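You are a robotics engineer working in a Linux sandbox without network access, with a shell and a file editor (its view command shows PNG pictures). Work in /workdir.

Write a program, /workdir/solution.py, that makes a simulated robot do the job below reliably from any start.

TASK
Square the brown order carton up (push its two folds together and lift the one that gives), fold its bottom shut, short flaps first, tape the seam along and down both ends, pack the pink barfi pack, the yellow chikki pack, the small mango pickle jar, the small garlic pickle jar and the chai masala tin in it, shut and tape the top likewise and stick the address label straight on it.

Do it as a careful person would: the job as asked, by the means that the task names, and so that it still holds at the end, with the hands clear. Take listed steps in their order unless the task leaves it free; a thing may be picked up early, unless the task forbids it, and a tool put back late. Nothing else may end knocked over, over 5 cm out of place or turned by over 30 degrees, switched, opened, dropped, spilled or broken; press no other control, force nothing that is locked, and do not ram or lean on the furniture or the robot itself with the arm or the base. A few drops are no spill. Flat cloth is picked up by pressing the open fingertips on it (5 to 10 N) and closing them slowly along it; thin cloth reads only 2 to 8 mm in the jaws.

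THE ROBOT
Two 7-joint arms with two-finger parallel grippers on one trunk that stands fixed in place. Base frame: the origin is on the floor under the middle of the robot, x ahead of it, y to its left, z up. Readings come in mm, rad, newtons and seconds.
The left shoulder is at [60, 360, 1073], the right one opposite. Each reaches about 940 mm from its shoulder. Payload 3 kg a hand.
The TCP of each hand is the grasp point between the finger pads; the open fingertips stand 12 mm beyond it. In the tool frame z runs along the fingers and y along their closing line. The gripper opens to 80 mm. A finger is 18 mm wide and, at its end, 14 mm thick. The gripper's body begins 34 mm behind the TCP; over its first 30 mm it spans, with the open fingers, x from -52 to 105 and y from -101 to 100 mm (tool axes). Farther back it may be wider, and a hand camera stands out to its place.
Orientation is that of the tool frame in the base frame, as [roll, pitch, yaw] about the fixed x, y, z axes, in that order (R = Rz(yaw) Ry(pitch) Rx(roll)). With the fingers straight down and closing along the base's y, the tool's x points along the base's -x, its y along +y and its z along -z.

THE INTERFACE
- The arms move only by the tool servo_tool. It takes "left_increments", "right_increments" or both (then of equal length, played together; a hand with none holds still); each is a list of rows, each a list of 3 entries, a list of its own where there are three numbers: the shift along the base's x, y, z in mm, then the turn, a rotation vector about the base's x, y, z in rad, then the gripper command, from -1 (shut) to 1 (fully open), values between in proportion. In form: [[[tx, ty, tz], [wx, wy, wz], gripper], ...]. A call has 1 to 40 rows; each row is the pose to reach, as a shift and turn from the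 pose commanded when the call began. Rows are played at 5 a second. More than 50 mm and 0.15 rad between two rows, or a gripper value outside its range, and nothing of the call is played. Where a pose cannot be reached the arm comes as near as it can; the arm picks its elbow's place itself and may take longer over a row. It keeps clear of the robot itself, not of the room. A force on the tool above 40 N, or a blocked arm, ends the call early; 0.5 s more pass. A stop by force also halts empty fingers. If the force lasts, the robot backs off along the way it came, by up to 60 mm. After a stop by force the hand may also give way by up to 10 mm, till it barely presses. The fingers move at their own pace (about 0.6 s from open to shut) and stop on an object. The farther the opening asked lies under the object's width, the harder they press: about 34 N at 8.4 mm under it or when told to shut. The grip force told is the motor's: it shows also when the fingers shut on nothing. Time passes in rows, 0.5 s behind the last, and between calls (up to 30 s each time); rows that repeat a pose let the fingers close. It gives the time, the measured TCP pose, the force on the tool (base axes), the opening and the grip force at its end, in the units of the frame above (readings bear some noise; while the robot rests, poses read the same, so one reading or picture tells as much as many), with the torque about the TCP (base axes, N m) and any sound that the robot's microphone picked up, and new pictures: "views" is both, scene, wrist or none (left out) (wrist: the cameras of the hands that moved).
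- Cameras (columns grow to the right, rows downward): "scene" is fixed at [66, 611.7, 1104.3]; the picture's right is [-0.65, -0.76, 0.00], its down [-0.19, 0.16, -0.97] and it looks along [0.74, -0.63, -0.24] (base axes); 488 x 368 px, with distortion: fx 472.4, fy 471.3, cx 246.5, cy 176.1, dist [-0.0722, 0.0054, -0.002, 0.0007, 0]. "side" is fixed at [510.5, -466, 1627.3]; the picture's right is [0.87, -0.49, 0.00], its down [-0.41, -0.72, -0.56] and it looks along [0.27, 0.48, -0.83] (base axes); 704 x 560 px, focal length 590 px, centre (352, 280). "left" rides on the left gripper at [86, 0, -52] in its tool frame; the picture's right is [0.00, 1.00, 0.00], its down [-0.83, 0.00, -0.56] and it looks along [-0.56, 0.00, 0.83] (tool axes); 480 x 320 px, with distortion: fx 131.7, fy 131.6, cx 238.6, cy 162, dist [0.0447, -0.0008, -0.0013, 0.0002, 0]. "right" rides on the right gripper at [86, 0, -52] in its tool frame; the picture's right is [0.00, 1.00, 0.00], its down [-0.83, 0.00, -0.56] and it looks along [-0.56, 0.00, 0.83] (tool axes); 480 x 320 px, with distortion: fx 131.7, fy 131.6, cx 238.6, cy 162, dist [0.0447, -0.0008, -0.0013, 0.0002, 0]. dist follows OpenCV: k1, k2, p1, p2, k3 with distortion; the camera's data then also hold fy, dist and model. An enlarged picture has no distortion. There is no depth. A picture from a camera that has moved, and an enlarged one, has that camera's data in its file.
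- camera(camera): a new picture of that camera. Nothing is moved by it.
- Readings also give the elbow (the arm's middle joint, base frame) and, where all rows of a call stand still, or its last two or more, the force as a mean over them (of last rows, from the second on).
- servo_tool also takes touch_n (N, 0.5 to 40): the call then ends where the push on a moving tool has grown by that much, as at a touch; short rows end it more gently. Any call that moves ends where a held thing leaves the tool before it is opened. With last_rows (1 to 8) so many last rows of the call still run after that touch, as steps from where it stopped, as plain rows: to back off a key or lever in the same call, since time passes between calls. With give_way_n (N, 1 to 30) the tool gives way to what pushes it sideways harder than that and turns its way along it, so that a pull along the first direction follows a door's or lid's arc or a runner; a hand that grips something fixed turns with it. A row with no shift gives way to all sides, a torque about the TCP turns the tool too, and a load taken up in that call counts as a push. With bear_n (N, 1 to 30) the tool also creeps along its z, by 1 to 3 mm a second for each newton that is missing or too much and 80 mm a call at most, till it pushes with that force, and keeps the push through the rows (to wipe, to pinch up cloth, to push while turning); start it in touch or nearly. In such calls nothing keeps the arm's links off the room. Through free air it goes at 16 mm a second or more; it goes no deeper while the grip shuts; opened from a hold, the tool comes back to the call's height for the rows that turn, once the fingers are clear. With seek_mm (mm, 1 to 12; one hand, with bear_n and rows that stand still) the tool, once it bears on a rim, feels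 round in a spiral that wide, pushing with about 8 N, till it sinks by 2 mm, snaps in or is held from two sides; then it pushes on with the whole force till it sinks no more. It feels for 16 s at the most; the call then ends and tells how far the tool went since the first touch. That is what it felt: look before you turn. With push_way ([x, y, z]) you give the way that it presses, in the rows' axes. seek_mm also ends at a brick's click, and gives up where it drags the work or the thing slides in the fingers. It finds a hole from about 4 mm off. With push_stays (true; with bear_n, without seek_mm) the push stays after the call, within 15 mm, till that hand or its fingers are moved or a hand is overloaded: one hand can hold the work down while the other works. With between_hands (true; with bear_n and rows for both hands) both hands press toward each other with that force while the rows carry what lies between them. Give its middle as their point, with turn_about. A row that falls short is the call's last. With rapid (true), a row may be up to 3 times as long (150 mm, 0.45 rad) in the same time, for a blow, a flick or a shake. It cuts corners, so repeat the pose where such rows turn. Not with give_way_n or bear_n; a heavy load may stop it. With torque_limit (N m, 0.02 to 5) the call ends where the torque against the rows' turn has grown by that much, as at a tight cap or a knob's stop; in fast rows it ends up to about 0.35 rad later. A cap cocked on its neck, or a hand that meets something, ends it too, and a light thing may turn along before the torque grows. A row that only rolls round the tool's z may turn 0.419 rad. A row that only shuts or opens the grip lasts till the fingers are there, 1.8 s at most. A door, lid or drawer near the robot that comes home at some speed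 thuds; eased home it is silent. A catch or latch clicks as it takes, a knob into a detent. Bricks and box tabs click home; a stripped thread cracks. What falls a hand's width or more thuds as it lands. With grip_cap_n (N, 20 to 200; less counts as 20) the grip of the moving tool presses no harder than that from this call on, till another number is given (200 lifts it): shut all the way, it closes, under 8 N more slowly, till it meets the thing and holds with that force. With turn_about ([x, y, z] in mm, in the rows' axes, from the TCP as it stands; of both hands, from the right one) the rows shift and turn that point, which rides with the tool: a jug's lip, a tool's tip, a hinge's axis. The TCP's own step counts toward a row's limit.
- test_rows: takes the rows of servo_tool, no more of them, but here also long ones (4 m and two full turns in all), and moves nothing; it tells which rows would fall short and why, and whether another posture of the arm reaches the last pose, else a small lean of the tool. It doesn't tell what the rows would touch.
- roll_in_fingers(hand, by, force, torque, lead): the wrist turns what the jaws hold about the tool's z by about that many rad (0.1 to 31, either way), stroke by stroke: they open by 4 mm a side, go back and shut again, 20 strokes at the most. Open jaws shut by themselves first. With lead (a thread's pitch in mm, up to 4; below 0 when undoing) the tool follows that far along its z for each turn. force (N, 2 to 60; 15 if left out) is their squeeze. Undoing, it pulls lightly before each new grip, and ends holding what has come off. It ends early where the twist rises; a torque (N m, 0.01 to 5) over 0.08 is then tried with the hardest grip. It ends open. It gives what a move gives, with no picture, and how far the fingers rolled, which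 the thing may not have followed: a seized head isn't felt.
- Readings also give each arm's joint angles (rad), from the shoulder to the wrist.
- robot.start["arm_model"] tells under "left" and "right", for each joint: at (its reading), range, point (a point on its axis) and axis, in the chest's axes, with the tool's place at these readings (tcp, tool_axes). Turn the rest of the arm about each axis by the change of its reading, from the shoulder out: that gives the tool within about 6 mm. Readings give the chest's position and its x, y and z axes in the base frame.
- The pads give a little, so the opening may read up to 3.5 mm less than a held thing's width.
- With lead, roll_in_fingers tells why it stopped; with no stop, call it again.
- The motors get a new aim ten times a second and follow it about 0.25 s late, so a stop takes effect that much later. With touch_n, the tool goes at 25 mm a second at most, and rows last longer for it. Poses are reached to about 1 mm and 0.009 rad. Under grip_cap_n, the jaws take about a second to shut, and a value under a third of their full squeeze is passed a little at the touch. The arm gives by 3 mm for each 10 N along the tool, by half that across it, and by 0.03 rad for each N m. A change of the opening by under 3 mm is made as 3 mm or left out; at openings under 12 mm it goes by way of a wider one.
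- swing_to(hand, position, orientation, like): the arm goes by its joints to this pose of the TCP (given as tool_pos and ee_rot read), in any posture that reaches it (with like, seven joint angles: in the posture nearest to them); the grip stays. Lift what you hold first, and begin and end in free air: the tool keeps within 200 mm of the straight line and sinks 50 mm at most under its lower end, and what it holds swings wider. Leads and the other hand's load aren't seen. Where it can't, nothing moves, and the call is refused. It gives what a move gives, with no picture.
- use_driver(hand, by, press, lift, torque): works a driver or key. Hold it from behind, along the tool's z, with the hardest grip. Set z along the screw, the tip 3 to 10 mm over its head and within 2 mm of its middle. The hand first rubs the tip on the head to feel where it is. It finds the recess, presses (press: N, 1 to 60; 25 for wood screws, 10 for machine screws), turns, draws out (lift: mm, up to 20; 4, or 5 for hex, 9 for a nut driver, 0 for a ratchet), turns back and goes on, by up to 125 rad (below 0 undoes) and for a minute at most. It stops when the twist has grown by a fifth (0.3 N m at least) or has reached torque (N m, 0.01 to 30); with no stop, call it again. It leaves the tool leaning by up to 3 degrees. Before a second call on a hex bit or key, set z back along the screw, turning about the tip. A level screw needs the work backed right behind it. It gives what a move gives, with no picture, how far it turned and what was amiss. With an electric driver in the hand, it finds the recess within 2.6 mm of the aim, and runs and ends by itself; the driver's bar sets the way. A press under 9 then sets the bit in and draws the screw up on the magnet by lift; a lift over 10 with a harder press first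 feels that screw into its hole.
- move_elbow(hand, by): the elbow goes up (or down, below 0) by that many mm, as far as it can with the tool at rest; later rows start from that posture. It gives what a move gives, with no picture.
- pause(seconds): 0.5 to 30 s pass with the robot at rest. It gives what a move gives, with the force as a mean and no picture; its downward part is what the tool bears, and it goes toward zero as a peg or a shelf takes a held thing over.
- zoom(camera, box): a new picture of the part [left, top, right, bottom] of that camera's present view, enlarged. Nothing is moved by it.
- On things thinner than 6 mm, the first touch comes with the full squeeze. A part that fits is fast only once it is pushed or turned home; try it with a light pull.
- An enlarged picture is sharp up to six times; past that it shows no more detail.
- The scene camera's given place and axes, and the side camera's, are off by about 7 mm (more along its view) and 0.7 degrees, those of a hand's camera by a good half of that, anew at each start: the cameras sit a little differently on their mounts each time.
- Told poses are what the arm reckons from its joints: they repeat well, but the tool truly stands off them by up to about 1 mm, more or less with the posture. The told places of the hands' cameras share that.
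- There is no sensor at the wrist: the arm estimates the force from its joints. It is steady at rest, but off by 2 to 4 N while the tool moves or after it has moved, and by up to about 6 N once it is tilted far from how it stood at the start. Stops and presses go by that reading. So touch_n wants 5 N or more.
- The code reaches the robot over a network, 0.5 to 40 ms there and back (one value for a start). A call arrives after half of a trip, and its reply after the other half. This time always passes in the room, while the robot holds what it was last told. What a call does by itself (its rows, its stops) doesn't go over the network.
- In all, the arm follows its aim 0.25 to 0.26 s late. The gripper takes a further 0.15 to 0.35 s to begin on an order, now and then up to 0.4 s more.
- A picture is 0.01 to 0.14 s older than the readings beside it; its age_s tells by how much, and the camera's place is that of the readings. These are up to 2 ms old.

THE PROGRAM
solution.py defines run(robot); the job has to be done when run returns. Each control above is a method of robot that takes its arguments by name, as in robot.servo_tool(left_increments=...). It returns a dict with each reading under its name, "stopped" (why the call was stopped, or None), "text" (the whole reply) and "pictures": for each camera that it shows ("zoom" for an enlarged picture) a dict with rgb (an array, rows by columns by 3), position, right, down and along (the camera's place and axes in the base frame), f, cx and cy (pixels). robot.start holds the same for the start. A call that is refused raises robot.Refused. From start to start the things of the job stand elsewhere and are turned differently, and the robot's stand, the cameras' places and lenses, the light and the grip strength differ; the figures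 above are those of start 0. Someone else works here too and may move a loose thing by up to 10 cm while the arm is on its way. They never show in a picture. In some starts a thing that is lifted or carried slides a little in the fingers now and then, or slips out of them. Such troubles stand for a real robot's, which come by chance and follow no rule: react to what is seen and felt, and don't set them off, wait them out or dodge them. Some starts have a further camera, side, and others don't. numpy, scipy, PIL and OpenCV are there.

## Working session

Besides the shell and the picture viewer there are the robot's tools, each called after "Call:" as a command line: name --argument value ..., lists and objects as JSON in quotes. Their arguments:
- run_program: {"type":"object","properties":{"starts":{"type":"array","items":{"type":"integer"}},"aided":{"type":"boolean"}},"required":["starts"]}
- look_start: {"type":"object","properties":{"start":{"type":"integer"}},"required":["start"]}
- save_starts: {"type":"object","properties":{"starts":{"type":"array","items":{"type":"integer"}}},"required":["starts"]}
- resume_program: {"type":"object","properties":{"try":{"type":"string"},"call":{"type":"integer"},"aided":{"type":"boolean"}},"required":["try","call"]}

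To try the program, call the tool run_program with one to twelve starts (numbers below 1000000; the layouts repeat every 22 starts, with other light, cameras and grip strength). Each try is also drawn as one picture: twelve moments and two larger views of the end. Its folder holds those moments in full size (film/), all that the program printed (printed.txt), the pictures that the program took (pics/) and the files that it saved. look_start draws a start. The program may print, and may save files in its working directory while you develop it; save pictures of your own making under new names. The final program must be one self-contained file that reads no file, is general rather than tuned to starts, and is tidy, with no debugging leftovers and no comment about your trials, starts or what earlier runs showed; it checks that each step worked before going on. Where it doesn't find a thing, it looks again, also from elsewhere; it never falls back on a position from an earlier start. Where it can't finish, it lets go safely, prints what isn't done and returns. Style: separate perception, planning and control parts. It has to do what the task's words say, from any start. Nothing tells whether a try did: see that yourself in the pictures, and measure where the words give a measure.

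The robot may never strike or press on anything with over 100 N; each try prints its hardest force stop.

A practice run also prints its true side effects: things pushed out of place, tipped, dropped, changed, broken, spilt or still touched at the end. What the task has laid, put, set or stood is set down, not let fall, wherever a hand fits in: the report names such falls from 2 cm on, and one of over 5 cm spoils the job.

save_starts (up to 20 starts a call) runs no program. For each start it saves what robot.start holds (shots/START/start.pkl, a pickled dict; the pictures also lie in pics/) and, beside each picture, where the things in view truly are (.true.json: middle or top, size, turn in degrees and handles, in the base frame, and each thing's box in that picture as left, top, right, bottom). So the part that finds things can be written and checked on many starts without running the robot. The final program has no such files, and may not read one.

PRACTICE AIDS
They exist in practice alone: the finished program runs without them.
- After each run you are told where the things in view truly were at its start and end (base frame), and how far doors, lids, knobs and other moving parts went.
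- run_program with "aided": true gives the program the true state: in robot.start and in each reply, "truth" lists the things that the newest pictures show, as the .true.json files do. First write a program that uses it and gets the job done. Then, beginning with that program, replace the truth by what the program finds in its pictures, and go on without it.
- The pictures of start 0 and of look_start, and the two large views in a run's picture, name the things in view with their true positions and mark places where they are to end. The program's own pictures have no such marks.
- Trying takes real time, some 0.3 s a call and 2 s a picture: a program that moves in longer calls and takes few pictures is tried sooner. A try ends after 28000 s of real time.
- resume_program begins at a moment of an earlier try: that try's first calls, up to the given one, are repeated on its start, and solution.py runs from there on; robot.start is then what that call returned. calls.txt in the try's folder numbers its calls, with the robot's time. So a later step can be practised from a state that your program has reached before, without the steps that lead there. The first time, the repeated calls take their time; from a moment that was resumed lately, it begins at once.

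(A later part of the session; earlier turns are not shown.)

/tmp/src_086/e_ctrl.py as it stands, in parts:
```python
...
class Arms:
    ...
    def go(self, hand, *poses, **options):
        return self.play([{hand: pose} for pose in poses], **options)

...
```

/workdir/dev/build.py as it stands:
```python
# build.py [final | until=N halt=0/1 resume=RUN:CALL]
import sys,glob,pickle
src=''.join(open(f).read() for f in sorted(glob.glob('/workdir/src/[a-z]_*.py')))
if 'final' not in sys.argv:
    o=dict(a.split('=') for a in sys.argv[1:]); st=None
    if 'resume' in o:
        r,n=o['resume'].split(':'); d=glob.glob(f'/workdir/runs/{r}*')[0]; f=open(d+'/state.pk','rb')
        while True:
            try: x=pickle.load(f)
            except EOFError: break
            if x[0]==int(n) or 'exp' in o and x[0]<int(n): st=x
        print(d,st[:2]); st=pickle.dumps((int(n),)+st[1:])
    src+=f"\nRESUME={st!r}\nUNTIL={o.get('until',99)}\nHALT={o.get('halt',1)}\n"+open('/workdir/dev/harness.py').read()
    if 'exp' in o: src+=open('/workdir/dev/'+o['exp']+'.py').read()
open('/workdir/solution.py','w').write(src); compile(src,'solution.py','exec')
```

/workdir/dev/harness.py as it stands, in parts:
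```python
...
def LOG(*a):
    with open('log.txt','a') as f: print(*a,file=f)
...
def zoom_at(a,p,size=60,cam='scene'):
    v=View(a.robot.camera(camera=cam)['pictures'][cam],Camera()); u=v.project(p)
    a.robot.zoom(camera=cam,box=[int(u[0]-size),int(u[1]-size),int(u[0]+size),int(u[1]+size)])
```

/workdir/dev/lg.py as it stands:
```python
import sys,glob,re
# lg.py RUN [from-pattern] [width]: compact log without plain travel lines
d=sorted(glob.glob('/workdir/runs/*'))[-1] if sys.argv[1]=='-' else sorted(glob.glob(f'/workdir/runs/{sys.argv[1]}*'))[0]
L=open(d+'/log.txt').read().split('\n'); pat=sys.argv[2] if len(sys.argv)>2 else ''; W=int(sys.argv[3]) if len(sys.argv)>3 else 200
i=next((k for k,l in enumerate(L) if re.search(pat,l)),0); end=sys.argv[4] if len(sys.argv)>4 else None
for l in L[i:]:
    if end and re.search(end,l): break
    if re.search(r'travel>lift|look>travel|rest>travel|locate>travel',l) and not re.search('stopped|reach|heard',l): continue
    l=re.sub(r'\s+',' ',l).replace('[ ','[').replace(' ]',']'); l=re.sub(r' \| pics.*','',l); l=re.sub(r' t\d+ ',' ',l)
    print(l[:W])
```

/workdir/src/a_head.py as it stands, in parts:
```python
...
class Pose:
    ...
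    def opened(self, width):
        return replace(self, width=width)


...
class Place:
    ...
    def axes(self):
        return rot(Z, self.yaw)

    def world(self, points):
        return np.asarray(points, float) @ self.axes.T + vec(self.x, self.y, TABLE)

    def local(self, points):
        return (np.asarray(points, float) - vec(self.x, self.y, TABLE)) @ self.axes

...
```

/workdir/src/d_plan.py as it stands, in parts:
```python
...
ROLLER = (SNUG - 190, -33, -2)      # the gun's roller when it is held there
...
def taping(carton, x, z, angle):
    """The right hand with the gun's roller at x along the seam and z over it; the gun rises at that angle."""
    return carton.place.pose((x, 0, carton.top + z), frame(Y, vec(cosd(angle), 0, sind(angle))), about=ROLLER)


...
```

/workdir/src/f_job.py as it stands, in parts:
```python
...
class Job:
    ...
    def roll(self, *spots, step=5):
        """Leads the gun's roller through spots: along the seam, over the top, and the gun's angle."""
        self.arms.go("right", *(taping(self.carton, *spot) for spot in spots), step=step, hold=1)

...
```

Call:
resume_program --try "090_start18" --call 452

```text
start 18: the program ran to its end; ended at 1098 s after 6 calls; force stops 0; side effects: order carton back top is still touched; order tape gun is still touched; picture: runs/092_start18/film.png
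truly, at the start (base frame, mm): brown order carton middle [721.0, 49.0, 742.0], turned -96.0 degrees; pink barfi pack middle [762.0, 328.0, 758.0], turned -18.0 degrees; brown order carton inside top [676.0, 54.0, 828.0], turned -96.0 degrees; yellow chikki pack middle [885.0, 264.0, 755.0], turned 29.0 degrees; small mango pickle jar middle [636.0, 245.0, 761.0], turned -109.0 degrees; small garlic pickle jar middle [616.0, 360.0, 761.0], turned -112.0 degrees; chai masala tin middle [735.0, 230.0, 761.0], turned -99.0 degrees; address label middle [895.0, -228.0, 815.0], turned -109.0 degrees; brown order carton back wall middle [704.0, -120.0, 752.0], turned to 178.0 degrees (shut 90.0, open 0.0); brown order carton back bottom flap middle [611.0, -110.0, 752.0], turned to 0.0 degrees (shut 90.0, open 0.0); brown order carton right wall middle [701.0, -155.0, 745.0], turned to 2.0 degrees (shut 90.0, open 0.0); brown order carton right bottom flap middle [611.0, -146.0, 745.0], turned to -0.0 degrees (shut 90.0, open 0.0); brown order carton back top flap middle [797.0, -129.0, 752.0], turned to 0.0 degrees (shut 90.0, open 0.0); brown order carton right top flap middle [790.0, -163.0, 745.0], turned to -0.0 degrees (shut 90.0, open 0.0); brown order carton left bottom flap middle [635.0, 93.0, 749.0], turned to 0.0 degrees (shut 90.0, open 0.0); brown order carton front bottom flap middle [627.0, 59.0, 742.0], turned to 0.0 degrees (shut 90.0, open 0.0)
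truly, at the end (base frame, mm): brown order carton middle [630.0, -134.0, 792.0], turned 155.0 degrees; pink barfi pack middle [759.0, -69.0, 765.0], turned -115.0 degrees; brown order carton inside top [666.0, -55.0, 748.0], turned 155.0 degrees; yellow chikki pack middle [677.0, -29.0, 758.0], turned -115.0 degrees; small mango pickle jar middle [593.0, 9.0, 769.0], turned 141.0 degrees; small garlic pickle jar middle [645.0, -100.0, 765.0], turned 133.0 degrees; chai masala tin middle [571.0, -42.0, 768.0], turned -34.0 degrees; address label middle [895.0, -228.0, 815.0], turned -109.0 degrees; brown order carton back top flap middle [684.0, -15.0, 843.0], turned to 90.3 degrees (shut 90.0, open 0.0); red tape gun middle [466.0, 39.0, 1046.0], turned -21.0 degrees; brown order carton back wall middle [702.0, 24.0, 792.0], turned to 90.3 degrees (shut 90.0, open 0.0); brown order carton left top flap middle [737.0, -88.0, 839.0], turned to 90.0 degrees (shut 90.0, open 0.0); brown order carton front top flap middle [648.0, -95.0, 843.0], turned to 90.2 degrees (shut 90.0, open 0.0); brown order carton back bottom flap middle [684.0, -15.0, 742.0], turned to 90.0 degrees (shut 90.0, open 0.0); brown order carton right top flap middle [594.0, -22.0, 839.0], turned to 90.0 degrees (shut 90.0, open 0.0); brown order carton left wall middle [776.0, -106.0, 792.0], turned to 89.7 degrees (shut 90.0, open 0.0)
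truly, parts that move: brown order carton back wall turns from 90 (shut) to 0 (open) degrees: 178 at the start, 47.6 to 178 on the way, 90.3 at the end; brown order carton back bottom flap turns from 90 (shut) to 0 (open) degrees: 0 at the start, 0 to 90.3 on the way, 90 at the end; brown order carton right wall turns from 90 (shut) to 0 (open) degrees: 2 at the start, 2 to 132.4 on the way, 89.7 at the end; brown order carton right bottom flap turns from 90 (shut) to 0 (open) degrees: -0 at the start, -0.1 to 115.4 on the way, 89.8 at the end; brown order carton back top flap turns from 90 (shut) to 0 (open) degrees: 0 at the start, -1.1 to 90.3 on the way, 90.3 at the end; brown order carton right top flap turns from 90 (shut) to 0 (open) degrees: -0 at the start, -0.8 to 115.1 on the way, 90 at the end; brown order carton left bottom flap turns from 90 (shut) to 0 (open) degrees: 0 at the start, 0 to 116.3 on the way, 89.7 at the end; brown order carton front bottom flap turns from 90 (shut) to 0 (open) degrees: 0 at the start, -0.1 to 90.3 on the way, 90 at the end
```

```bash
cd /workdir/dev; python3 lg.py - "" 200
```

```text
x -134.88526266321233
#453 experiment>roll r[406.9 67.6 881.7] F[-3.8 1.3 -3.4] w22.3 M[0.46, 0.8, -0.1] 
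162
#454 experiment>roll r[417.4 63.2 896.9] F[-5.4 2.5 -3.9] w22.4 M[0.44, 0.83, -0.3] heard: snap, rip
156
#455 experiment>roll r[400.4 70.5 932.] F[2. 0.3 -3.6] w22.4 M[0.36, 0.38, 0.08] 
#458 steps>experiment r[437.2 53. 1058.6] F[0.9 -0.3 -4.9] w22.4 M[0.35, 0.23, -0.05] heard: snap
== end #458 t1098
```

```bash
cd /workdir/dev; cat > x9.py <<'E'
def experiment(j):
    a=j.arms; c=j.carton; p=c.place.world((-124,0,55))
    a.aim['right']=a.aim['right'].opened(0)
    x=c.place.local(a.aim['right'].point+a.aim['right'].axes@ROLLER)[0]; LOG('x',x)
    a.heard=''
    for ang in (162,156,150,146,142,138,135,133,131,129,127):
        d=np.interp(ang,(127,141,168),(9,6,0))
        j.roll((x+d,np.interp(ang,(150,168),(-41,-49)),ang)); LOG(ang)
        if 'snap' in a.heard: break
    j.roll((-165, -42, 140), (-175, -35, 145), step=10)
    zoom_at(a,p,40)
    j.arms.go("right", taping(c, -170, 60, 130), step=12)
    zoom_at(a,p,40)
E
python3 build.py resume=090_start18:452 exp=x9
```

```text
/workdir/runs/090_start18 (400, 17)
```

Call:
resume_program --try "090_start18" --call 452

```text
start 18: the program ran to its end; ended at 1106 s after 13 calls; force stops 0; side effects: order carton back top is still touched; order tape gun is still touched; picture: runs/093_start18/film.png
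truly, at the start (base frame, mm): brown order carton middle [721.0, 49.0, 742.0], turned -96.0 degrees; pink barfi pack middle [762.0, 328.0, 758.0], turned -18.0 degrees; brown order carton inside top [676.0, 54.0, 828.0], turned -96.0 degrees; yellow chikki pack middle [885.0, 264.0, 755.0], turned 29.0 degrees; small mango pickle jar middle [636.0, 245.0, 761.0], turned -109.0 degrees; small garlic pickle jar middle [616.0, 360.0, 761.0], turned -112.0 degrees; chai masala tin middle [735.0, 230.0, 761.0], turned -99.0 degrees; address label middle [895.0, -228.0, 815.0], turned -109.0 degrees; brown order carton back wall middle [704.0, -120.0, 752.0], turned to 178.0 degrees (shut 90.0, open 0.0); brown order carton back bottom flap middle [611.0, -110.0, 752.0], turned to 0.0 degrees (shut 90.0, open 0.0); brown order carton right wall middle [701.0, -155.0, 745.0], turned to 2.0 degrees (shut 90.0, open 0.0); brown order carton right bottom flap middle [611.0, -146.0, 745.0], turned to -0.0 degrees (shut 90.0, open 0.0); brown order carton back top flap middle [797.0, -129.0, 752.0], turned to 0.0 degrees (shut 90.0, open 0.0); brown order carton right top flap middle [790.0, -163.0, 745.0], turned to -0.0 degrees (shut 90.0, open 0.0); brown order carton left bottom flap middle [635.0, 93.0, 749.0], turned to 0.0 degrees (shut 90.0, open 0.0); brown order carton front bottom flap middle [627.0, 59.0, 742.0], turned to 0.0 degrees (shut 90.0, open 0.0)
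truly, at the end (base frame, mm): brown order carton middle [630.0, -134.0, 792.0], turned 155.0 degrees; address label middle [895.0, -228.0, 815.0], turned -109.0 degrees; brown order carton back top flap middle [684.0, -15.0, 843.0], turned to 90.3 degrees (shut 90.0, open 0.0); red tape gun middle [466.0, 39.0, 1045.0], turned -21.0 degrees; brown order carton back wall middle [702.0, 24.0, 792.0], turned to 90.3 degrees (shut 90.0, open 0.0); brown order carton front top flap middle [648.0, -95.0, 843.0], turned to 90.2 degrees (shut 90.0, open 0.0); brown order carton back bottom flap middle [684.0, -15.0, 742.0], turned to 90.0 degrees (shut 90.0, open 0.0); brown order carton right top flap middle [595.0, -22.0, 839.0], turned to 90.0 degrees (shut 90.0, open 0.0); brown order carton left wall middle [776.0, -106.0, 792.0], turned to 89.7 degrees (shut 90.0, open 0.0); brown order carton right wall middle [555.0, -4.0, 792.0], turned to 89.7 degrees (shut 90.0, open 0.0); label feeder middle [920.0, -236.0, 777.0], turned -109.0 degrees; leaflet middle [1117.0, -90.0, 873.0], turned -93.0 degrees
truly, parts that move: brown order carton back wall turns from 90 (shut) to 0 (open) degrees: 178 at the start, 90.3 to 178 on the way, 90.3 at the end; brown order carton back bottom flap turns from 90 (shut) to 0 (open) degrees: 0 at the start, 0 to 90 on the way, 90 at the end; brown order carton right wall turns from 90 (shut) to 0 (open) degrees: 2 at the start, 2 to 89.7 on the way, 89.7 at the end; brown order carton right bottom flap turns from 90 (shut) to 0 (open) degrees: -0 at the start, -0 to -0 on the way, -0 at the end; brown order carton back top flap turns from 90 (shut) to 0 (open) degrees: 0 at the start, 0 to 90.3 on the way, 90.3 at the end; brown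 order carton right top flap turns from 90 (shut) to 0 (open) degrees: -0 at the start, -0 to 90 on the way, 90 at the end; brown order carton left bottom flap turns from 90 (shut) to 0 (open) degrees: 0 at the start, 0 to 0 on the way, 0 at the end; brown order carton front bottom flap turns from 90 (shut) to 0 (open) degrees: 0 at the start, 0 to 90 on the way, 90 at the end
```

```bash
cd /workdir/dev; python3 lg.py - "" 200;  python3 mont.py - 2 560 zoom
```

```text
x -134.88526266321233
#453 experiment>roll r[407.5 67.4 884.1] F[-3.7 0.7 -3.7] w22.4 M[0.47, 0.73, -0.03] 
162
#454 experiment>roll r[417.8 62.8 902.5] F[-3.4 0.8 -3.2] w22.6 M[0.25, 0.82, -0.33] 
156
#455 experiment>roll r[429.1 57.3 919.2] F[-2.6 1.8 -3.8] w22.7 M[0.38, 0.85, -0.13] 
150
#456 experiment>roll r[437.3 53.5 928.1] F[-1.5 0.2 -3.9] w22.7 M[0.43, 0.81, -0.07] 
146
#457 experiment>roll r[446.8 48.9 936.] F[-1.6 -0.1 -3.5] w22.8 M[0.43, 0.84, 0.01] 
142
#458 experiment>roll r[456.1 44.7 943.8] F[-1.7 0.2 -4.1] w22.9 M[0.39, 0.95, -0.03] 
138
#459 experiment>roll r[463.2 41.4 949.4] F[-3.6 0.7 -4.8] w23.0 M[0.43, 0.84, -0.2] heard: snap
135
#460 experiment>roll r[399.7 71.3 936.1] F[2.8 -0.8 -3.3] w23.0 M[0.33, 0.38, 0.21] 
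#463 steps>experiment r[437.3 53. 1058.6] F[0.9 -1.6 -5.1] w23.0 M[0.39, 0.21, -0.12] 
== end #465 t1106

/workdir/runs/093_start18 2
```

View /tmp/a.png

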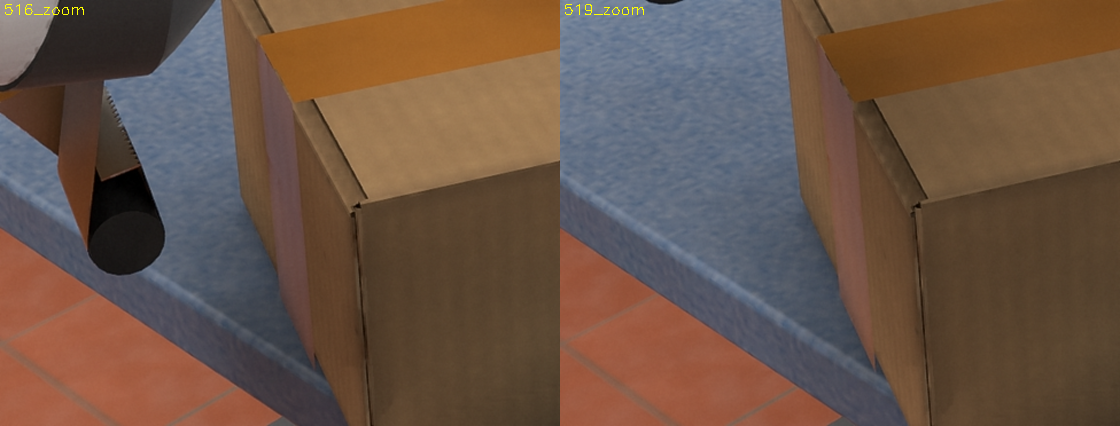

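```bash
cd /workdir; ls; wc -l src/*; cat dev/build.py; ls runs | tail -8
```

```text
dev
pics
runs
shots
solution.py
src
start0
  236 src/a_head.py
  201 src/b_perc.py
  157 src/c_find.py
  423 src/d_plan.py
  147 src/e_ctrl.py
  639 src/f_job.py
 1803 total
# build.py [final | until=N halt=0/1 resume=RUN:CALL]
import sys,glob,pickle
src=''.join(open(f).read() for f in sorted(glob.glob('/workdir/src/[a-z]_*.py')))
if 'final' not in sys.argv:
    o=dict(a.split('=') for a in sys.argv[1:]); st=None
    if 'resume' in o:
        r,n=o['resume'].split(':'); d=glob.glob(f'/workdir/runs/{r}*')[0]; f=open(d+'/state.pk','rb')
        while True:
            try: x=pickle.load(f)
            except EOFError: break
            if x[0]==int(n) or 'exp' in o and x[0]<int(n): st=x
        print(d,st[:2]); st=pickle.dumps((int(n),)+st[1:])
    src+=f"\nRESUME={st!r}\nUNTIL={o.get('until',99)}\nHALT={o.get('halt',1)}\n"+open('/workdir/dev/harness.py').read()
    if 'exp' in o: src+=open('/workdir/dev/'+o['exp']+'.py').read()
open('/workdir/solution.py','w').write(src); compile(src,'solution.py','exec')
090_start1
090_start15
090_start18
090_start19
090_start6
091_start18
092_start18
093_start18
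```

```bash
cd /workdir; cat src/f_job.py
```

```text
# ======================================================================= the job

LOW = TABLE + 250                   # goods are carried this high, just over the upright carton's flaps
ATTEMPTS = 7


class Job:
    """The steps of the job. Each ends with a check, and can be begun again after trouble."""

    def __init__(self, robot):
        self.arms = Arms(robot)
        self.goods, self.gun, self.label = job_things()
        self.carton = None
        self.packing = []           # the goods that are still to be packed, each with its slot
        self.held = {}              # by hand: the thing that it has taken, and the pose that puts it back
        self.strays = set()         # things that may be in or on the carton already
        self.gun_home = None
        self.tape_laid = False      # on the seam in hand, and not yet checked
        self.surveys = 0

    def steps(self):
        return [("find the things", self.survey), ("square the carton up", self.square_up),
                ("stand it on its top", self.stand_up), ("fold the bottom's short flaps", self.fold_short_flaps),
                ("turn it to the work place", self.swing_round), ("fold the bottom's long flaps", self.fold_long_flaps),
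                ("tape the bottom", self.tape), ("put the tape gun back", self.return_gun),
                ("tip it on its end", self.tip_on_end), ("stand it upright", self.tip_upright),
                *[("pack the goods", self.pack_next)] * len(self.goods),
                ("fold the top's short flaps", self.fold_short_flaps), ("fold the top's long flaps", self.fold_long_flaps),
                ("tape the top", self.tape), ("put the tape gun back", self.return_gun),
                ("stick the label on", self.stick_label), ("smooth the label", self.smooth_label),
                ("bring the hands clear", lambda: self.arms.rest(*HANDS))]

    def attempt(self, name, step):
        """Does a step, and after trouble sorts things out and begins it again. Returns whether it was done."""
        before = self.carton
        for again in range(ATTEMPTS):
            try:
                if again:
                    self.let_go()
                    self.look_afresh(before)
                step()
                return True
            except (Trouble, self.arms.robot.Refused) as trouble:
                print(f"Trouble in trying to {name}: {trouble}")
        return False

    def let_go(self):
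        """Puts back what the hands still hold, while the carton may yet be held down, and brings both clear."""
        arms = self.arms
        arms.wait(1)
        arms.take_as_aim(HANDS)
        arms.adrift.update(HANDS)
        for hand, (thing, _) in list(self.held.items()):
            if arms.width(hand) < 8:
                del self.held[hand]
                thing.place = Place(*arms.pose(hand).point[:2], thing.place.yaw)
                self.strays.add(thing)
            else:
                with contextlib.suppress(Trouble):
                    arms.lift([hand], CLEAR, step=15)
                self.put_back(hand)
        for hand in HANDS:
            if arms.aim[hand].point[2] < CLEAR - 10:
                with contextlib.suppress(Trouble):
                    arms.grip(hand, min(80, arms.width(hand) + 10))
                    arms.go(hand, arms.aim[hand].shifted(-15 * arms.aim[hand].axes[:, 2]), step=8)
        for hand in HANDS:
            with contextlib.suppress(Trouble):
                arms.lift([hand], CLEAR, step=15)
            try:
                arms.rest(hand)
            except Trouble:
                if arms.aim[hand].point[2] < LOW:
                    raise
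                arms.unwind(hand)

    def put_back(self, hand):
        thing, pose = self.held[hand]
        if thing is self.gun:
            self.arms.go(hand, Pose(vec(650, -400, 1100), pose.axes), step=30)
        self.set_down(hand, pose, 220)

    def set_down(self, hand, pose, height):
        """Brings what a hand holds from that height down to a pose, or till it stands, and lets go of it."""
        arms = self.arms
        way = [over(hand, pose, pose.point[2] + height, share) for share in (1, 0.5)] + [pose.raised(22)]
        arms.go(hand, *(point.opened(0) for point in way), step=25)
        self.release(hand, pose)
        arms.go(hand, arms.aim[hand].raised(70), step=20)

    def release(self, hand, pose):
        """The last bit of the way down is felt, as the thing may have slid in the fingers."""
        self.arms.go(hand, pose.opened(0), step=4, hold=1, touch_n=10)
        self.arms.grip(hand, pose.width)
        del self.held[hand]

    def things(self, but=None):
        """What stands on the table besides the carton."""
        standing = [thing for thing, _ in self.packing] + [self.gun, self.label, feeder_under(self.label)]
        return [thing for thing in standing if thing is not but]

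    def obstacles(self, but=None):
        return self.things(but) + [as_thing(self.carton, self.carton.place)]

    def survey(self):
        views = []
        self.surveys += 1
        for station in survey_stations(30 * (self.surveys - 1)):
            self.arms.play([station], hold=2)
            views += [self.arms.view(hand) for hand in HANDS]
        self.carton = calibrate(views, [self.arms.cameras[hand] for hand in HANDS])
        if self.carton is None:
            raise Trouble("the flat carton isn't to be seen")
        areas = [(thing, Place(760, 280, 0), (230, 190, 84)) for thing in self.goods]
        areas += [(self.gun, Place(780, -470, 0), (180, 180, 40)), (self.label, Place(850, -280, 0), (180, 180, 45))]
        for thing, around, spans in areas:
            thing.place = find_thing(views, thing, around, spans)
            if thing.place is None:
                raise Trouble(f"the {thing.name} isn't to be seen")
        self.packing = plan_packing(self.goods)

    def look(self, hands=HANDS, **expected):
        """Measures the carton, which is expected to have changed as given, and returns the views."""
        self.carton, views = replace(self.carton, **expected), []
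        for station in carton_views(self.carton):
            self.arms.travel({hand: station[hand] for hand in hands}, hold=2)
            views += [self.arms.view(hand) for hand in hands]
            found = find_carton(views, self.carton)
            if found:
                self.carton = found
                return views
        raise Trouble("the carton isn't as expected")

    def look_afresh(self, before):
        """Measures the carton after trouble, when it may be as it was before the step or as it was to become."""
        views = []
        for station in carton_views(self.carton) if self.carton else ():
            self.arms.travel(station, hold=2)
            views += [self.arms.view(hand) for hand in HANDS]
            found = find_carton_among(views, [self.carton, before or self.carton])
            if found:
                self.carton = found
                return
        if views:
            raise Trouble("the carton isn't to be made out")

    def locate(self, thing, hand):
        """Measures a thing from close by; follows it if it was moved, and looks from higher if it isn't there."""
        missed = 0
        for _ in range(5):
            views, span = [], 120 + 50 * missed
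            for pose in thing_views(thing, missed):
                self.arms.travel({hand: within_reach(hand, pose)}, LOW, hold=2)
                views.append(self.arms.view(hand))
            place = find_thing(views, thing, thing.place, (span, span, min(48 + 36 * missed, 180)))
            moved = place is None or place.off(thing.place) > 25
            thing.place = place or thing.place
            if not moved:
                return
            missed += place is None
        raise Trouble(f"the {thing.name} isn't to be seen")

    def approach(self, thing, hand, pose, height):
        """Brings a hand to a pose close to a thing, and makes sure that the thing hasn't been moved meanwhile."""
        place = thing.place
        self.arms.travel({hand: pose}, height, hold=2)
        found = find_thing([self.arms.view(hand)], thing, place, (36, 36, 12))
        if found is None or found.off(place) > 8:
            self.locate(thing, hand)
            if thing.place.off(place) > 5:
                raise Trouble(f"the {thing.name} has been moved")
            self.arms.travel({hand: pose}, height)

    def approach_carton(self, station):
        place = self.carton.place
        self.arms.travel(station, hold=2)
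        found = find_carton([self.arms.view(hand) for hand in HANDS], self.carton)
        if found is None or found.place.off(place) > 8:
            self.look()
            if self.carton.place.off(place) > 5:
                raise Trouble("the carton has been moved")
            self.arms.travel(station)

    def descend(self, hand, pose):
        if self.arms.go(hand, pose, step=5, hold=1, touch_n=14):
            raise Trouble("the fingers landed on something")

    def seize(self, thing, hand, pose):
        """Shuts the fingers on a thing, which the pose puts back."""
        width = self.arms.grip(hand, 0)
        if abs(width - np.ptp(thing.shape[0][:, 1])) > 5:
            raise Trouble(f"the {thing.name} isn't in the hand")
        self.held[hand] = thing, pose

    def drag(self, target, height):
        """Slides the flat or the shut carton to a place, with the fingertips pressed on it."""
        arms, start = self.arms, self.carton.place
        axes = DOWN if self.carton.stance is LYING else CAMERA_RIGHT
        arms.rest("left")
        arms.travel({"right": start.pose((0, 0, height + 30), axes, 80, TIPS)})
        arms.go("right", start.pose((0, 0, height + 1), axes, about=TIPS), step=6)
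        arms.bear("right", 20, *(place.pose((0, 0, height), axes, about=TIPS) for place in drag_way(start, target)))
        self.look(place=target)

    def square_up(self):
        arms = self.arms
        if abs(self.carton.skew - 90) <= 8:
            return
        place, slide = plan_squaring(self.carton, self.things(), may_drag=self.carton.skew < 10)
        if place is not self.carton.place:
            self.drag(place, 2 * BOARD)
            place, slide = plan_squaring(self.carton, self.things(), may_drag=False)
        base, start = base_of(self.carton), np.clip(self.carton.skew, 2, 75)
        slid, left = base.shifted(0, -slide), base.axes[:, 1]
        self.approach_carton({hand: pose.raised(60) for hand, pose in folds_pushed(base, start, 24).items()})
        arms.play([{hand: pose.raised(8) for hand, pose in folds_pushed(base, start, 24).items()}], step=15, hold=1)
        arms.play([folds_pushed(base, start, 18)], step=2.5)
        arms.play([folds_pushed(base, start)], step=3, hold=2)
        middle = max(40, start)
        arms.play([folds_pushed(base, angle) for angle in np.linspace(start, middle, 9)], step=8, hold=2)
        arms.play([folds_pushed(slid, angle) for angle in np.linspace(middle, 78, 9)], step=8, hold=2)
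        arms.play([{**folds_pushed(slid, angle), "right": wall_pushed(slid, angle, below)}
                   for angle, below in ((83, 12), (90, 14))], step=6)
        # The right hand holds the carton square while the left one goes to its upper wall.
        arms.go("right", wall_pushed(slid, 90, 45), step=6)
        arms.go("right", wall_pushed(slid, 90, 59), step=3)
        arms.bear("right", 15, push_stays=True)
        low = arms.aim["left"]
        arms.go("left", low.shifted(15 * left + 8 * Z), low.shifted(20 * left + 80 * Z),
                replace(low.shifted(20 * left + 200 * Z), axes=slid.axes @ CAMERA_LEFT),
                upper_wall_led(slid, 90, 22), step=25)
        arms.go("left", upper_wall_led(slid, 90), step=4, hold=2)
        arms.go("right", *(arms.aim["right"].shifted(-out * left + up * Z) for out, up in ((10, 10), (100, 60))), step=20)
        # The folds spring back, so they are taken past square and kept there a while.
        arms.go("left", *(upper_wall_led(slid, angle) for angle in (95, 100, 110, 120, 126, 131)), step=10, hold=2)
        arms.wait(30)
        arms.go("left", *(upper_wall_led(slid, angle) for angle in (126, 120, 110, 100, 90)),
                upper_wall_led(slid, 90, 22), step=10)
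        self.look(place=slid, skew=89)
        if abs(self.carton.skew - 90) > 8:
            raise Trouble("the carton doesn't stay square")

    def quarter_turn(self, target, grip, **turned):
        """Takes the carton between both hands and tips it a quarter turn, away from the robot."""
        arms, carton = self.arms, self.carton

        def station(*args):
            return clamp(carton, target, grip, *args)

        def squeeze():
            return (arms.force("left") - arms.force("right")) @ carton.place.axes[:, 1] / 2

        arms.travel(station(0, 24, 70))
        arms.play([station(0, 18, 10), station(0, 14, 0)], step=15, hold=2)
        loose = squeeze()
        arms.play([station(0)], step=3, hold=2)
        if squeeze() - loose < 5:
            raise Trouble("the hands didn't get hold of the carton")
        self.carton = replace(carton, **turned)
        arms.play([station(share, 0, 12) for share in np.linspace(0, 1, 10)], step=12, turn=5, hold=1)
        arms.play([station(1)], step=3, hold=1)
        arms.play([station(1, 14, 0), station(1, 18, 10), station(1, 24, 70)], step=10)
        self.look()

    def stand_up(self):
        if self.carton.stance is LYING:
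            self.square_up()
            target = plan_standing(self.carton, self.things())
            self.quarter_turn(target, STAND_GRIP, place=target.shifted(yaw=-90), stance=STANDING)

    def tip_on_end(self):
        if self.carton.stance is STANDING:
            target = self.carton.place.toward(plan_work_place(True, self.things()), 0.5)
            self.quarter_turn(target, FLIP_GRIPS[0], place=target, stance=ON_END)

    def tip_upright(self):
        if self.carton.stance is ON_END:
            target = plan_work_place(True, self.things())
            self.quarter_turn(target, FLIP_GRIPS[1], place=target, stance=STANDING, upper=np.zeros(4), lower=90)

    def lead_flap(self, hand, pose_at, side, end):
        """Sets the fingertips on a flap's edge and leads it round to an angle."""
        start = self.carton.upper[side] if side in (FAR, NEAR) else min(self.carton.upper[side], 0) - 1
        self.arms.travel({hand: pose_at(self.carton, side, start).raised(25)})
        self.arms.go(hand, pose_at(self.carton, side, start), step=4, hold=2)
        self.arms.go(hand, *(pose_at(self.carton, side, angle) for angle in range(0, end + 1, 5) if angle > start), step=8)

    def fold_short_flaps(self):
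        """They spring back, so each is pressed well into the carton for a while."""
        for side, hand, idle in ((FAR, "right", "left"), (NEAR, "left", "right")):
            if self.carton.upper[side] < 45:
                self.arms.rest(idle)
                self.lead_flap(hand, on_short_flap, side, 120)
< truncated lines 296-331 >
            self.finish_long_flap("right", RIGHT)
        if min(self.carton.upper[[LEFT, RIGHT]]) < 30:
            raise Trouble("a long flap doesn't stay over the short ones")

    def finish_long_flap(self, hand, side):
        self.arms.go(hand, *(on_long_flap(self.carton, side, angle) for angle in (70, 80, 90)), step=8)
        self.arms.wait(10)
        self.arms.go(hand, *(on_long_flap(self.carton, side, angle) for angle in (70, 50, 40)),
                     on_long_flap(self.carton, side, 35).raised(40), step=15)
        self.look(upper=np.maximum(self.carton.with_flap(side, 48).upper, (85, -90, 85, -90)))

    def hold_down(self, pose):
        """The left hand presses the long flaps shut, and stays."""
        self.arms.go("left", pose.raised(2), step=8)
        self.arms.bear("left", 25, push_stays=True)

    def tape(self):
        arms = self.arms
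        if not self.tape_laid:
            pressing = self.carton.place.pose((-80, 0, self.carton.top), DOWN, 80, TIPS)
            arms.rest("right")
            arms.travel({"left": pressing.raised(80)})
            self.hold_down(pressing)
            self.look(["right"], upper=np.full(4, 90.0))
            self.carton.upper[:] = 90
            self.take_gun()
            self.tape_far_end()
            self.tape_seam()
            self.tape_near_end()
            self.tape_laid = True
            self.release_seam()
            arms.go("right", taping(self.carton, -170, 60, 130), taping(self.carton, -100, 100, 130), step=25)
            self.put_back("right")
        self.look()
        self.tape_laid = False
        if min(self.carton.upper[[LEFT, RIGHT]]) < 80:
            raise Trouble("the tape doesn't hold the seam")

    def locate_gun(self):
        """A gun that has fallen on its other side is turned over again."""
        try:
            self.locate(self.gun, "right")
        except Trouble:
            self.turn_over(overturned(self.gun))
            self.locate(self.gun, "right")

    def turn_over(self, gun):
        arms = self.arms
        self.locate(gun, "right")
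        grasp, free = gun_grasp(gun.place, BUTT, 30), Place(645, -520, 90)
        way = somersault(free)
        arms.travel({"right": grasp.raised(70)}, LOW)
        self.descend("right", grasp)
        self.seize(self.gun, "right", grasp)
        arms.lift(["right"], CLEAR, step=20)
        arms.go("right", *way[:-1], step=15, turn=5)
        self.release("right", way[-1].opened(52))
        arms.go("right", arms.aim["right"].raised(70), step=20)
        self.gun.place = free

    def shift_gun(self, target):
        """Moves the gun just over the table; leaning, the hand reaches farther than it does for taping."""
        arms, gun = self.arms, self.gun
        start, *way, end = plan_gun_shift(gun, target, self.obstacles(but=gun))
        arms.travel({"right": start.raised(70)}, LOW)
        self.descend("right", start)
        self.seize(gun, "right", start)
        arms.go("right", *way, step=8, turn=3)
        self.release("right", end)
        arms.go("right", arms.aim["right"].raised(70), step=20)
        gun.place = target
        self.locate(gun, "right")

    def return_gun(self):
        self.locate_gun()
        if self.gun.place.off(self.gun_home) > 25:
            self.arms.rest("left")
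            self.shift_gun(self.gun_home)
        if self.gun.place.off(self.gun_home) > 25:
            raise Trouble("the tape gun isn't in its place")

    def take_gun(self):
        """The fingers slide up to the roll, which keeps the gun from twisting out of them on the far end."""
        arms, gun = self.arms, self.gun
        self.locate_gun()
        self.gun_home = self.gun_home or gun.place
        rest = plan_gun_rest(gun, self.gun_home, self.obstacles(but=gun))
        if plan_gun_rest(gun, gun.place, self.obstacles(but=gun)) is not gun.place:
            self.shift_gun(rest)
        self.approach(gun, "right", gun_grasp(gun.place, 8).raised(70), LOW)
        self.descend("right", gun_grasp(gun.place, 8))
        arms.grip("right", 27)
        arms.go("right", gun_grasp(gun.place, SNUG + 5, width=27), step=3, hold=2)
        self.seize(gun, "right", gun_grasp(rest, SNUG + 5))
        arms.lift(["right"], TABLE + 277, step=20)

    def roll(self, *spots, step=5):
        """Leads the gun's roller through spots: along the seam, over the top, and the gun's angle."""
        self.arms.go("right", *(taping(self.carton, *spot) for spot in spots), step=step, hold=1)

    def feel(self, spots, normal, level):
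        """Steps the roller through spots till it is pushed back that hard along a normal; returns the last spot."""
        pushes = []
        for spot in spots:
            self.arms.go("right", taping(self.carton, *spot), step=4, hold=2)
            pushes.append(self.arms.push_at("right", ROLLER, self.carton.place.axes @ normal))
            if pushes[-1] - pushes[0] >= level:
                break
        if pushes[-1] - pushes[0] < level / 2:
            raise Trouble("the tape gun met nothing")
        return spot

    def tape_far_end(self):
        arms, carton = self.arms, self.carton
        low = tape_ends(carton)[0]
        arms.go("right", taping(carton, 150, 60, 85).shifted(-150 * carton.place.axes[:, 1]), step=30)
        arms.go("right", taping(carton, 150, 40, 85), taping(carton, 146, low, 70), step=25)
        x = self.feel([(x, low, 70) for x in range(141, 112, -3)], X, 5.8)[0] - 2
        arms.heard = ""
        self.roll((x, low, 70), (x, -10, 70))
        if "rip" not in arms.heard:
            raise Trouble("the tape didn't take on the far end")
        self.roll((x + 3, -4, 70), (133, 4, 72), (131, 12, 75), (123, 15, 80), (116, 20, 85))

    def tape_seam(self):
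        """The left hand makes way for the gun, and holds the carton again before the roller's push can tip it."""
        z = self.feel([(116, z, 85) for z in (17, *np.arange(12.5, -8, -1.5))], Z, 7.5)[1]
        self.roll((35, z, 85), step=8)
        self.release_seam()
        self.roll((0, z - 1.5, 115), (-50, z - 2, 117), step=8)
        pressing = self.carton.place.pose((30, 60, self.carton.top + 4), rot(X, -25) @ CAMERA_LEFT, 80, TIPS)
        self.arms.go("left", pressing.shifted(self.carton.place.axes @ (0, 140, 85)), pressing.raised(35), step=25)
        self.hold_down(pressing)
        self.roll((-115, z - 2.5, 120), step=8)

    def release_seam(self):
        """The left hand leaves the carton to the side."""
        held, left = self.arms.aim["left"], self.carton.place.axes[:, 1]
        self.arms.go("left", held.raised(25), held.shifted(60 * left + 55 * Z), held.shifted(200 * left + 95 * Z), step=20)
        self.arms.lift(["left"], 0)

    def tape_near_end(self):
        arms = self.arms
        self.roll((-122, 8, 130), (-131, 7, 140), (-137, 0, 155), (-141, -12, 168))
        x = self.feel([(x, -12, 168) for x in (-139, *np.arange(-135, -105, 1.5))], -X, 3.5)[0]
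        low = tape_ends(self.carton)[1]
        arms.heard = ""
        self.roll((x + 2, -12, 168), (x + 2, low, 168))
        if "rip" not in arms.heard:
            raise Trouble("the tape didn't run down the near end")
        self.cut_tape(x, low)
        self.roll((-165, low, 140), (-175, -40, 145), step=10)

    def cut_tape(self, x, low):
        """With the roller pressed on the near end, the gun is tipped till its blade meets the tape."""
        self.arms.heard = ""
        for (depth, z, angle), short in itertools.product(((8, -54, 131), (11, -51, 129.5), (13, -45, 126.5)), (10, 4, 2, 0)):
            self.roll((x + depth, max(z, low), angle + short))
            if "snap" in self.arms.heard:
                return
        raise Trouble("the tape wasn't cut")

    def pack_next(self):
        arms, (thing, slot) = self.arms, self.packing[0]
        arms.rest("right")
        inside = self.look_inside(thing) if thing in self.strays else None
        if inside is None:
            self.take(thing, slot.lean)
            self.set_in(thing, slot)
        elif slot.takes(self.carton, inside):
            self.take_again(thing, slot, inside)
        self.look()
        arms.rest("right")
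        if self.look_inside(thing) is None:
            raise Trouble(f"the {thing.name} isn't in the carton")
        del self.packing[0]

    def look_inside(self, thing):
        place = self.carton.place
        self.arms.travel({"left": looking(place.world(0 * Z), place.yaw - 90, 0, 370)}, hold=2)
        return find_packed(self.arms.view("left"), thing, self.carton)

    def take(self, thing, lean):
        """Picks one of the goods up, leaning as its slot asks; a far pack is first brought nearer."""
        others = self.obstacles(but=thing)
        self.locate(thing, "left")
        grasp = plan_grasp(thing, others, (lean,) if thing.is_round else (0, 15, 22, 30, 36))
        if grasp[2] != lean:
            stopover = plan_stopover(thing, grasp, others)
            self.pick(thing, grasping(thing, *grasp))
            self.set_down("left", grasping(thing, stopover, *grasp[1:]), 60)
            thing.place = stopover
            self.locate(thing, "left")
            grasp = plan_grasp(thing, others, (lean,))
        self.pick(thing, grasping(thing, *grasp))

    def pick(self, thing, pose):
        self.approach(thing, "left", pose.raised(60), TABLE + 130)
        self.descend("left", pose)
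        self.seize(thing, "left", pose)
        self.arms.go("left", pose.raised(60).opened(0), step=20)

    def take_again(self, thing, slot, place):
        """One of the goods that fell into its slot is lifted a little and set down properly."""
        arms, carton = self.arms, self.carton
        x, z = np.clip(carton.place.local(place.world(0 * Z))[0], -17, 17), slot.height(thing)
        way = slot.way_in(carton)
        arms.travel({"left": way[0].opened(80)}, LOW)
        arms.go("left", *way[1:], slot.pose(carton, x, z + 40), step=12)
        self.descend("left", slot.pose(carton, x, z + BOARD))
        self.seize(thing, "left", grasping(thing, plan_stopover(thing, (None, -180), self.things(but=thing)), -180))
        arms.go("left", slot.pose(carton, x, z + 22), step=8)
        self.lower_in(thing, slot)

    def set_in(self, thing, slot):
        way = slot.way_in(self.carton)
        self.arms.travel({"left": way[0]}, LOW, step=30)
        self.arms.go("left", *way[1:], step=12)
        self.lower_in(thing, slot)

    def lower_in(self, thing, slot):
        arms, carton, z = self.arms, self.carton, slot.height(thing)
        arms.go("left", slot.pose(carton, slot.x, z + 20), step=12)
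        self.strays.add(thing)
        self.release("left", slot.pose(carton, slot.x, z, thing.size[1] + 12))
        if slot.x:
            self.push_to_end(thing, slot, z)
        arms.go("left", slot.pose(carton, 0, 100), slot.way_in(carton)[0], step=20)

    def push_to_end(self, thing, slot, z):
        """The shut fingers get behind the thing and push it on; where the hand fills the carton, they open."""
        arms, carton, way = self.arms, self.carton, np.sign(slot.x)
        arms.go("left", slot.pose(carton, slot.x, z + 24), step=10)
        arms.grip("left", 0)
        slot = replace(slot, lean=6 * (slot.side < 0))      # keeps the forearm off the right flap
        arms.go("left", *(slot.pose(carton, -28 * way, z + up, roll=12 * way) for up in (24, 11)), step=8, hold=1)
        arms.go("left", slot.pose(carton, -17 * way, z + 8), slot.pose(carton, -10 * way, z), slot.pose(carton, slot.x, z),
                step=6, hold=1)
        widest = 2 * (HALF_LONG - thing.size[1] - 2 - abs(slot.x) - 14)
        arms.go("left", *(slot.pose(carton, slot.x, z, width) for width in np.linspace(12, widest, 6)), hold=2)
        arms.go("left", slot.pose(carton, slot.x / 2, z + 5, 30), step=6)

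    def stick_label(self):
        arms = self.arms
        if self.label in self.strays and find_label(self.look(), self.label, self.carton):
            return
        target = plan_labelling(self.carton, self.label, self.things(but=self.label))
        if target is not self.carton.place:
            self.drag(target, self.carton.top)
        arms.rest("left")
        self.take_label()
        self.lay_label()
        self.label_place()

    def take_label(self):
        """The lower finger bends the label's free end up till it lies along the fingers; then it is peeled off."""
        arms, label = self.arms, self.label
        self.locate(label, "right")
        self.approach(label, "right", label_grasp(label, -10, 28, -30), CLEAR)
        arms.go("right", label_grasp(label, -10, 28), step=6, hold=1)
        arms.go("right", *(label_grasp(label, *state) for state in ((0, 28), (10, 24), (20, 18), (29, 12))), step=3, hold=2)
        if arms.grip("right", 0) > 3:
            raise Trouble("the label isn't flat between the fingers")
        self.strays.add(label)
        held, along = arms.aim["right"], label.place.axes[:, 0]
        arms.go("right", held.shifted(10 * Z - 10 * along), held.shifted(65 * Z - 20 * along), step=5)

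    def label_place(self):
        place = find_label(self.look(), self.label, self.carton)
        if place is None:
            raise Trouble("the label isn't on the carton")
        return place

    def lay_label(self):
        """The label's free end comes down first, and the rest is laid after it."""
        def at(x, z, pitch, width=None):
            return label_held(self.carton.place, (x, LABEL_ASIDE, self.carton.top + z), pitch, width)

        self.arms.travel({"right": at(0, 130, 45)}, TABLE + 260, step=20, turn=5)
        self.arms.go("right", at(2, 86, 45), at(0, 75, 45), at(-15, 55, 47), at(-30, 30, 50), at(-34, 20, 60),
                     at(-37, 16, 62), step=5, turn=4, hold=2)
        self.arms.grip("right", 12)
        self.arms.go("right", at(-52, 16, 62), at(-77, 16, 62), step=4)
        self.arms.go("right", at(-87, 100, 62), step=15)

    def smooth_label(self):
        """The fingertips press it on all over, from its middle outward."""
        arms, place = self.arms, self.label_place()
        spots = [place.pose((0, y, self.carton.top), CAMERA_RIGHT, width, TIPS)
                 for width in (0, 26, 52, 80) for y in (9, -9, -27, 27)]
        arms.rest("left")
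        arms.travel({"right": spots[0].raised(15)}, TABLE + 200)
        for spot in spots:
            arms.go("right", spot.raised(10), spot.raised(10), spot.raised(10), spot.raised(-4), spot.raised(-4),
                    spot.raised(10), step=7)
        if abs(self.label_place().yaw - self.carton.place.yaw) > 5:
            raise Trouble("the label isn't straight")


def run(robot):
    job = Job(robot)
    steps = job.steps()
    for index, (name, step) in enumerate(steps):
        if not job.attempt(name, step):
            print("Not done: " + "; ".join(dict.fromkeys(name for name, _ in steps[index:])))
            with contextlib.suppress(Trouble, robot.Refused):
                job.let_go()
            return
```

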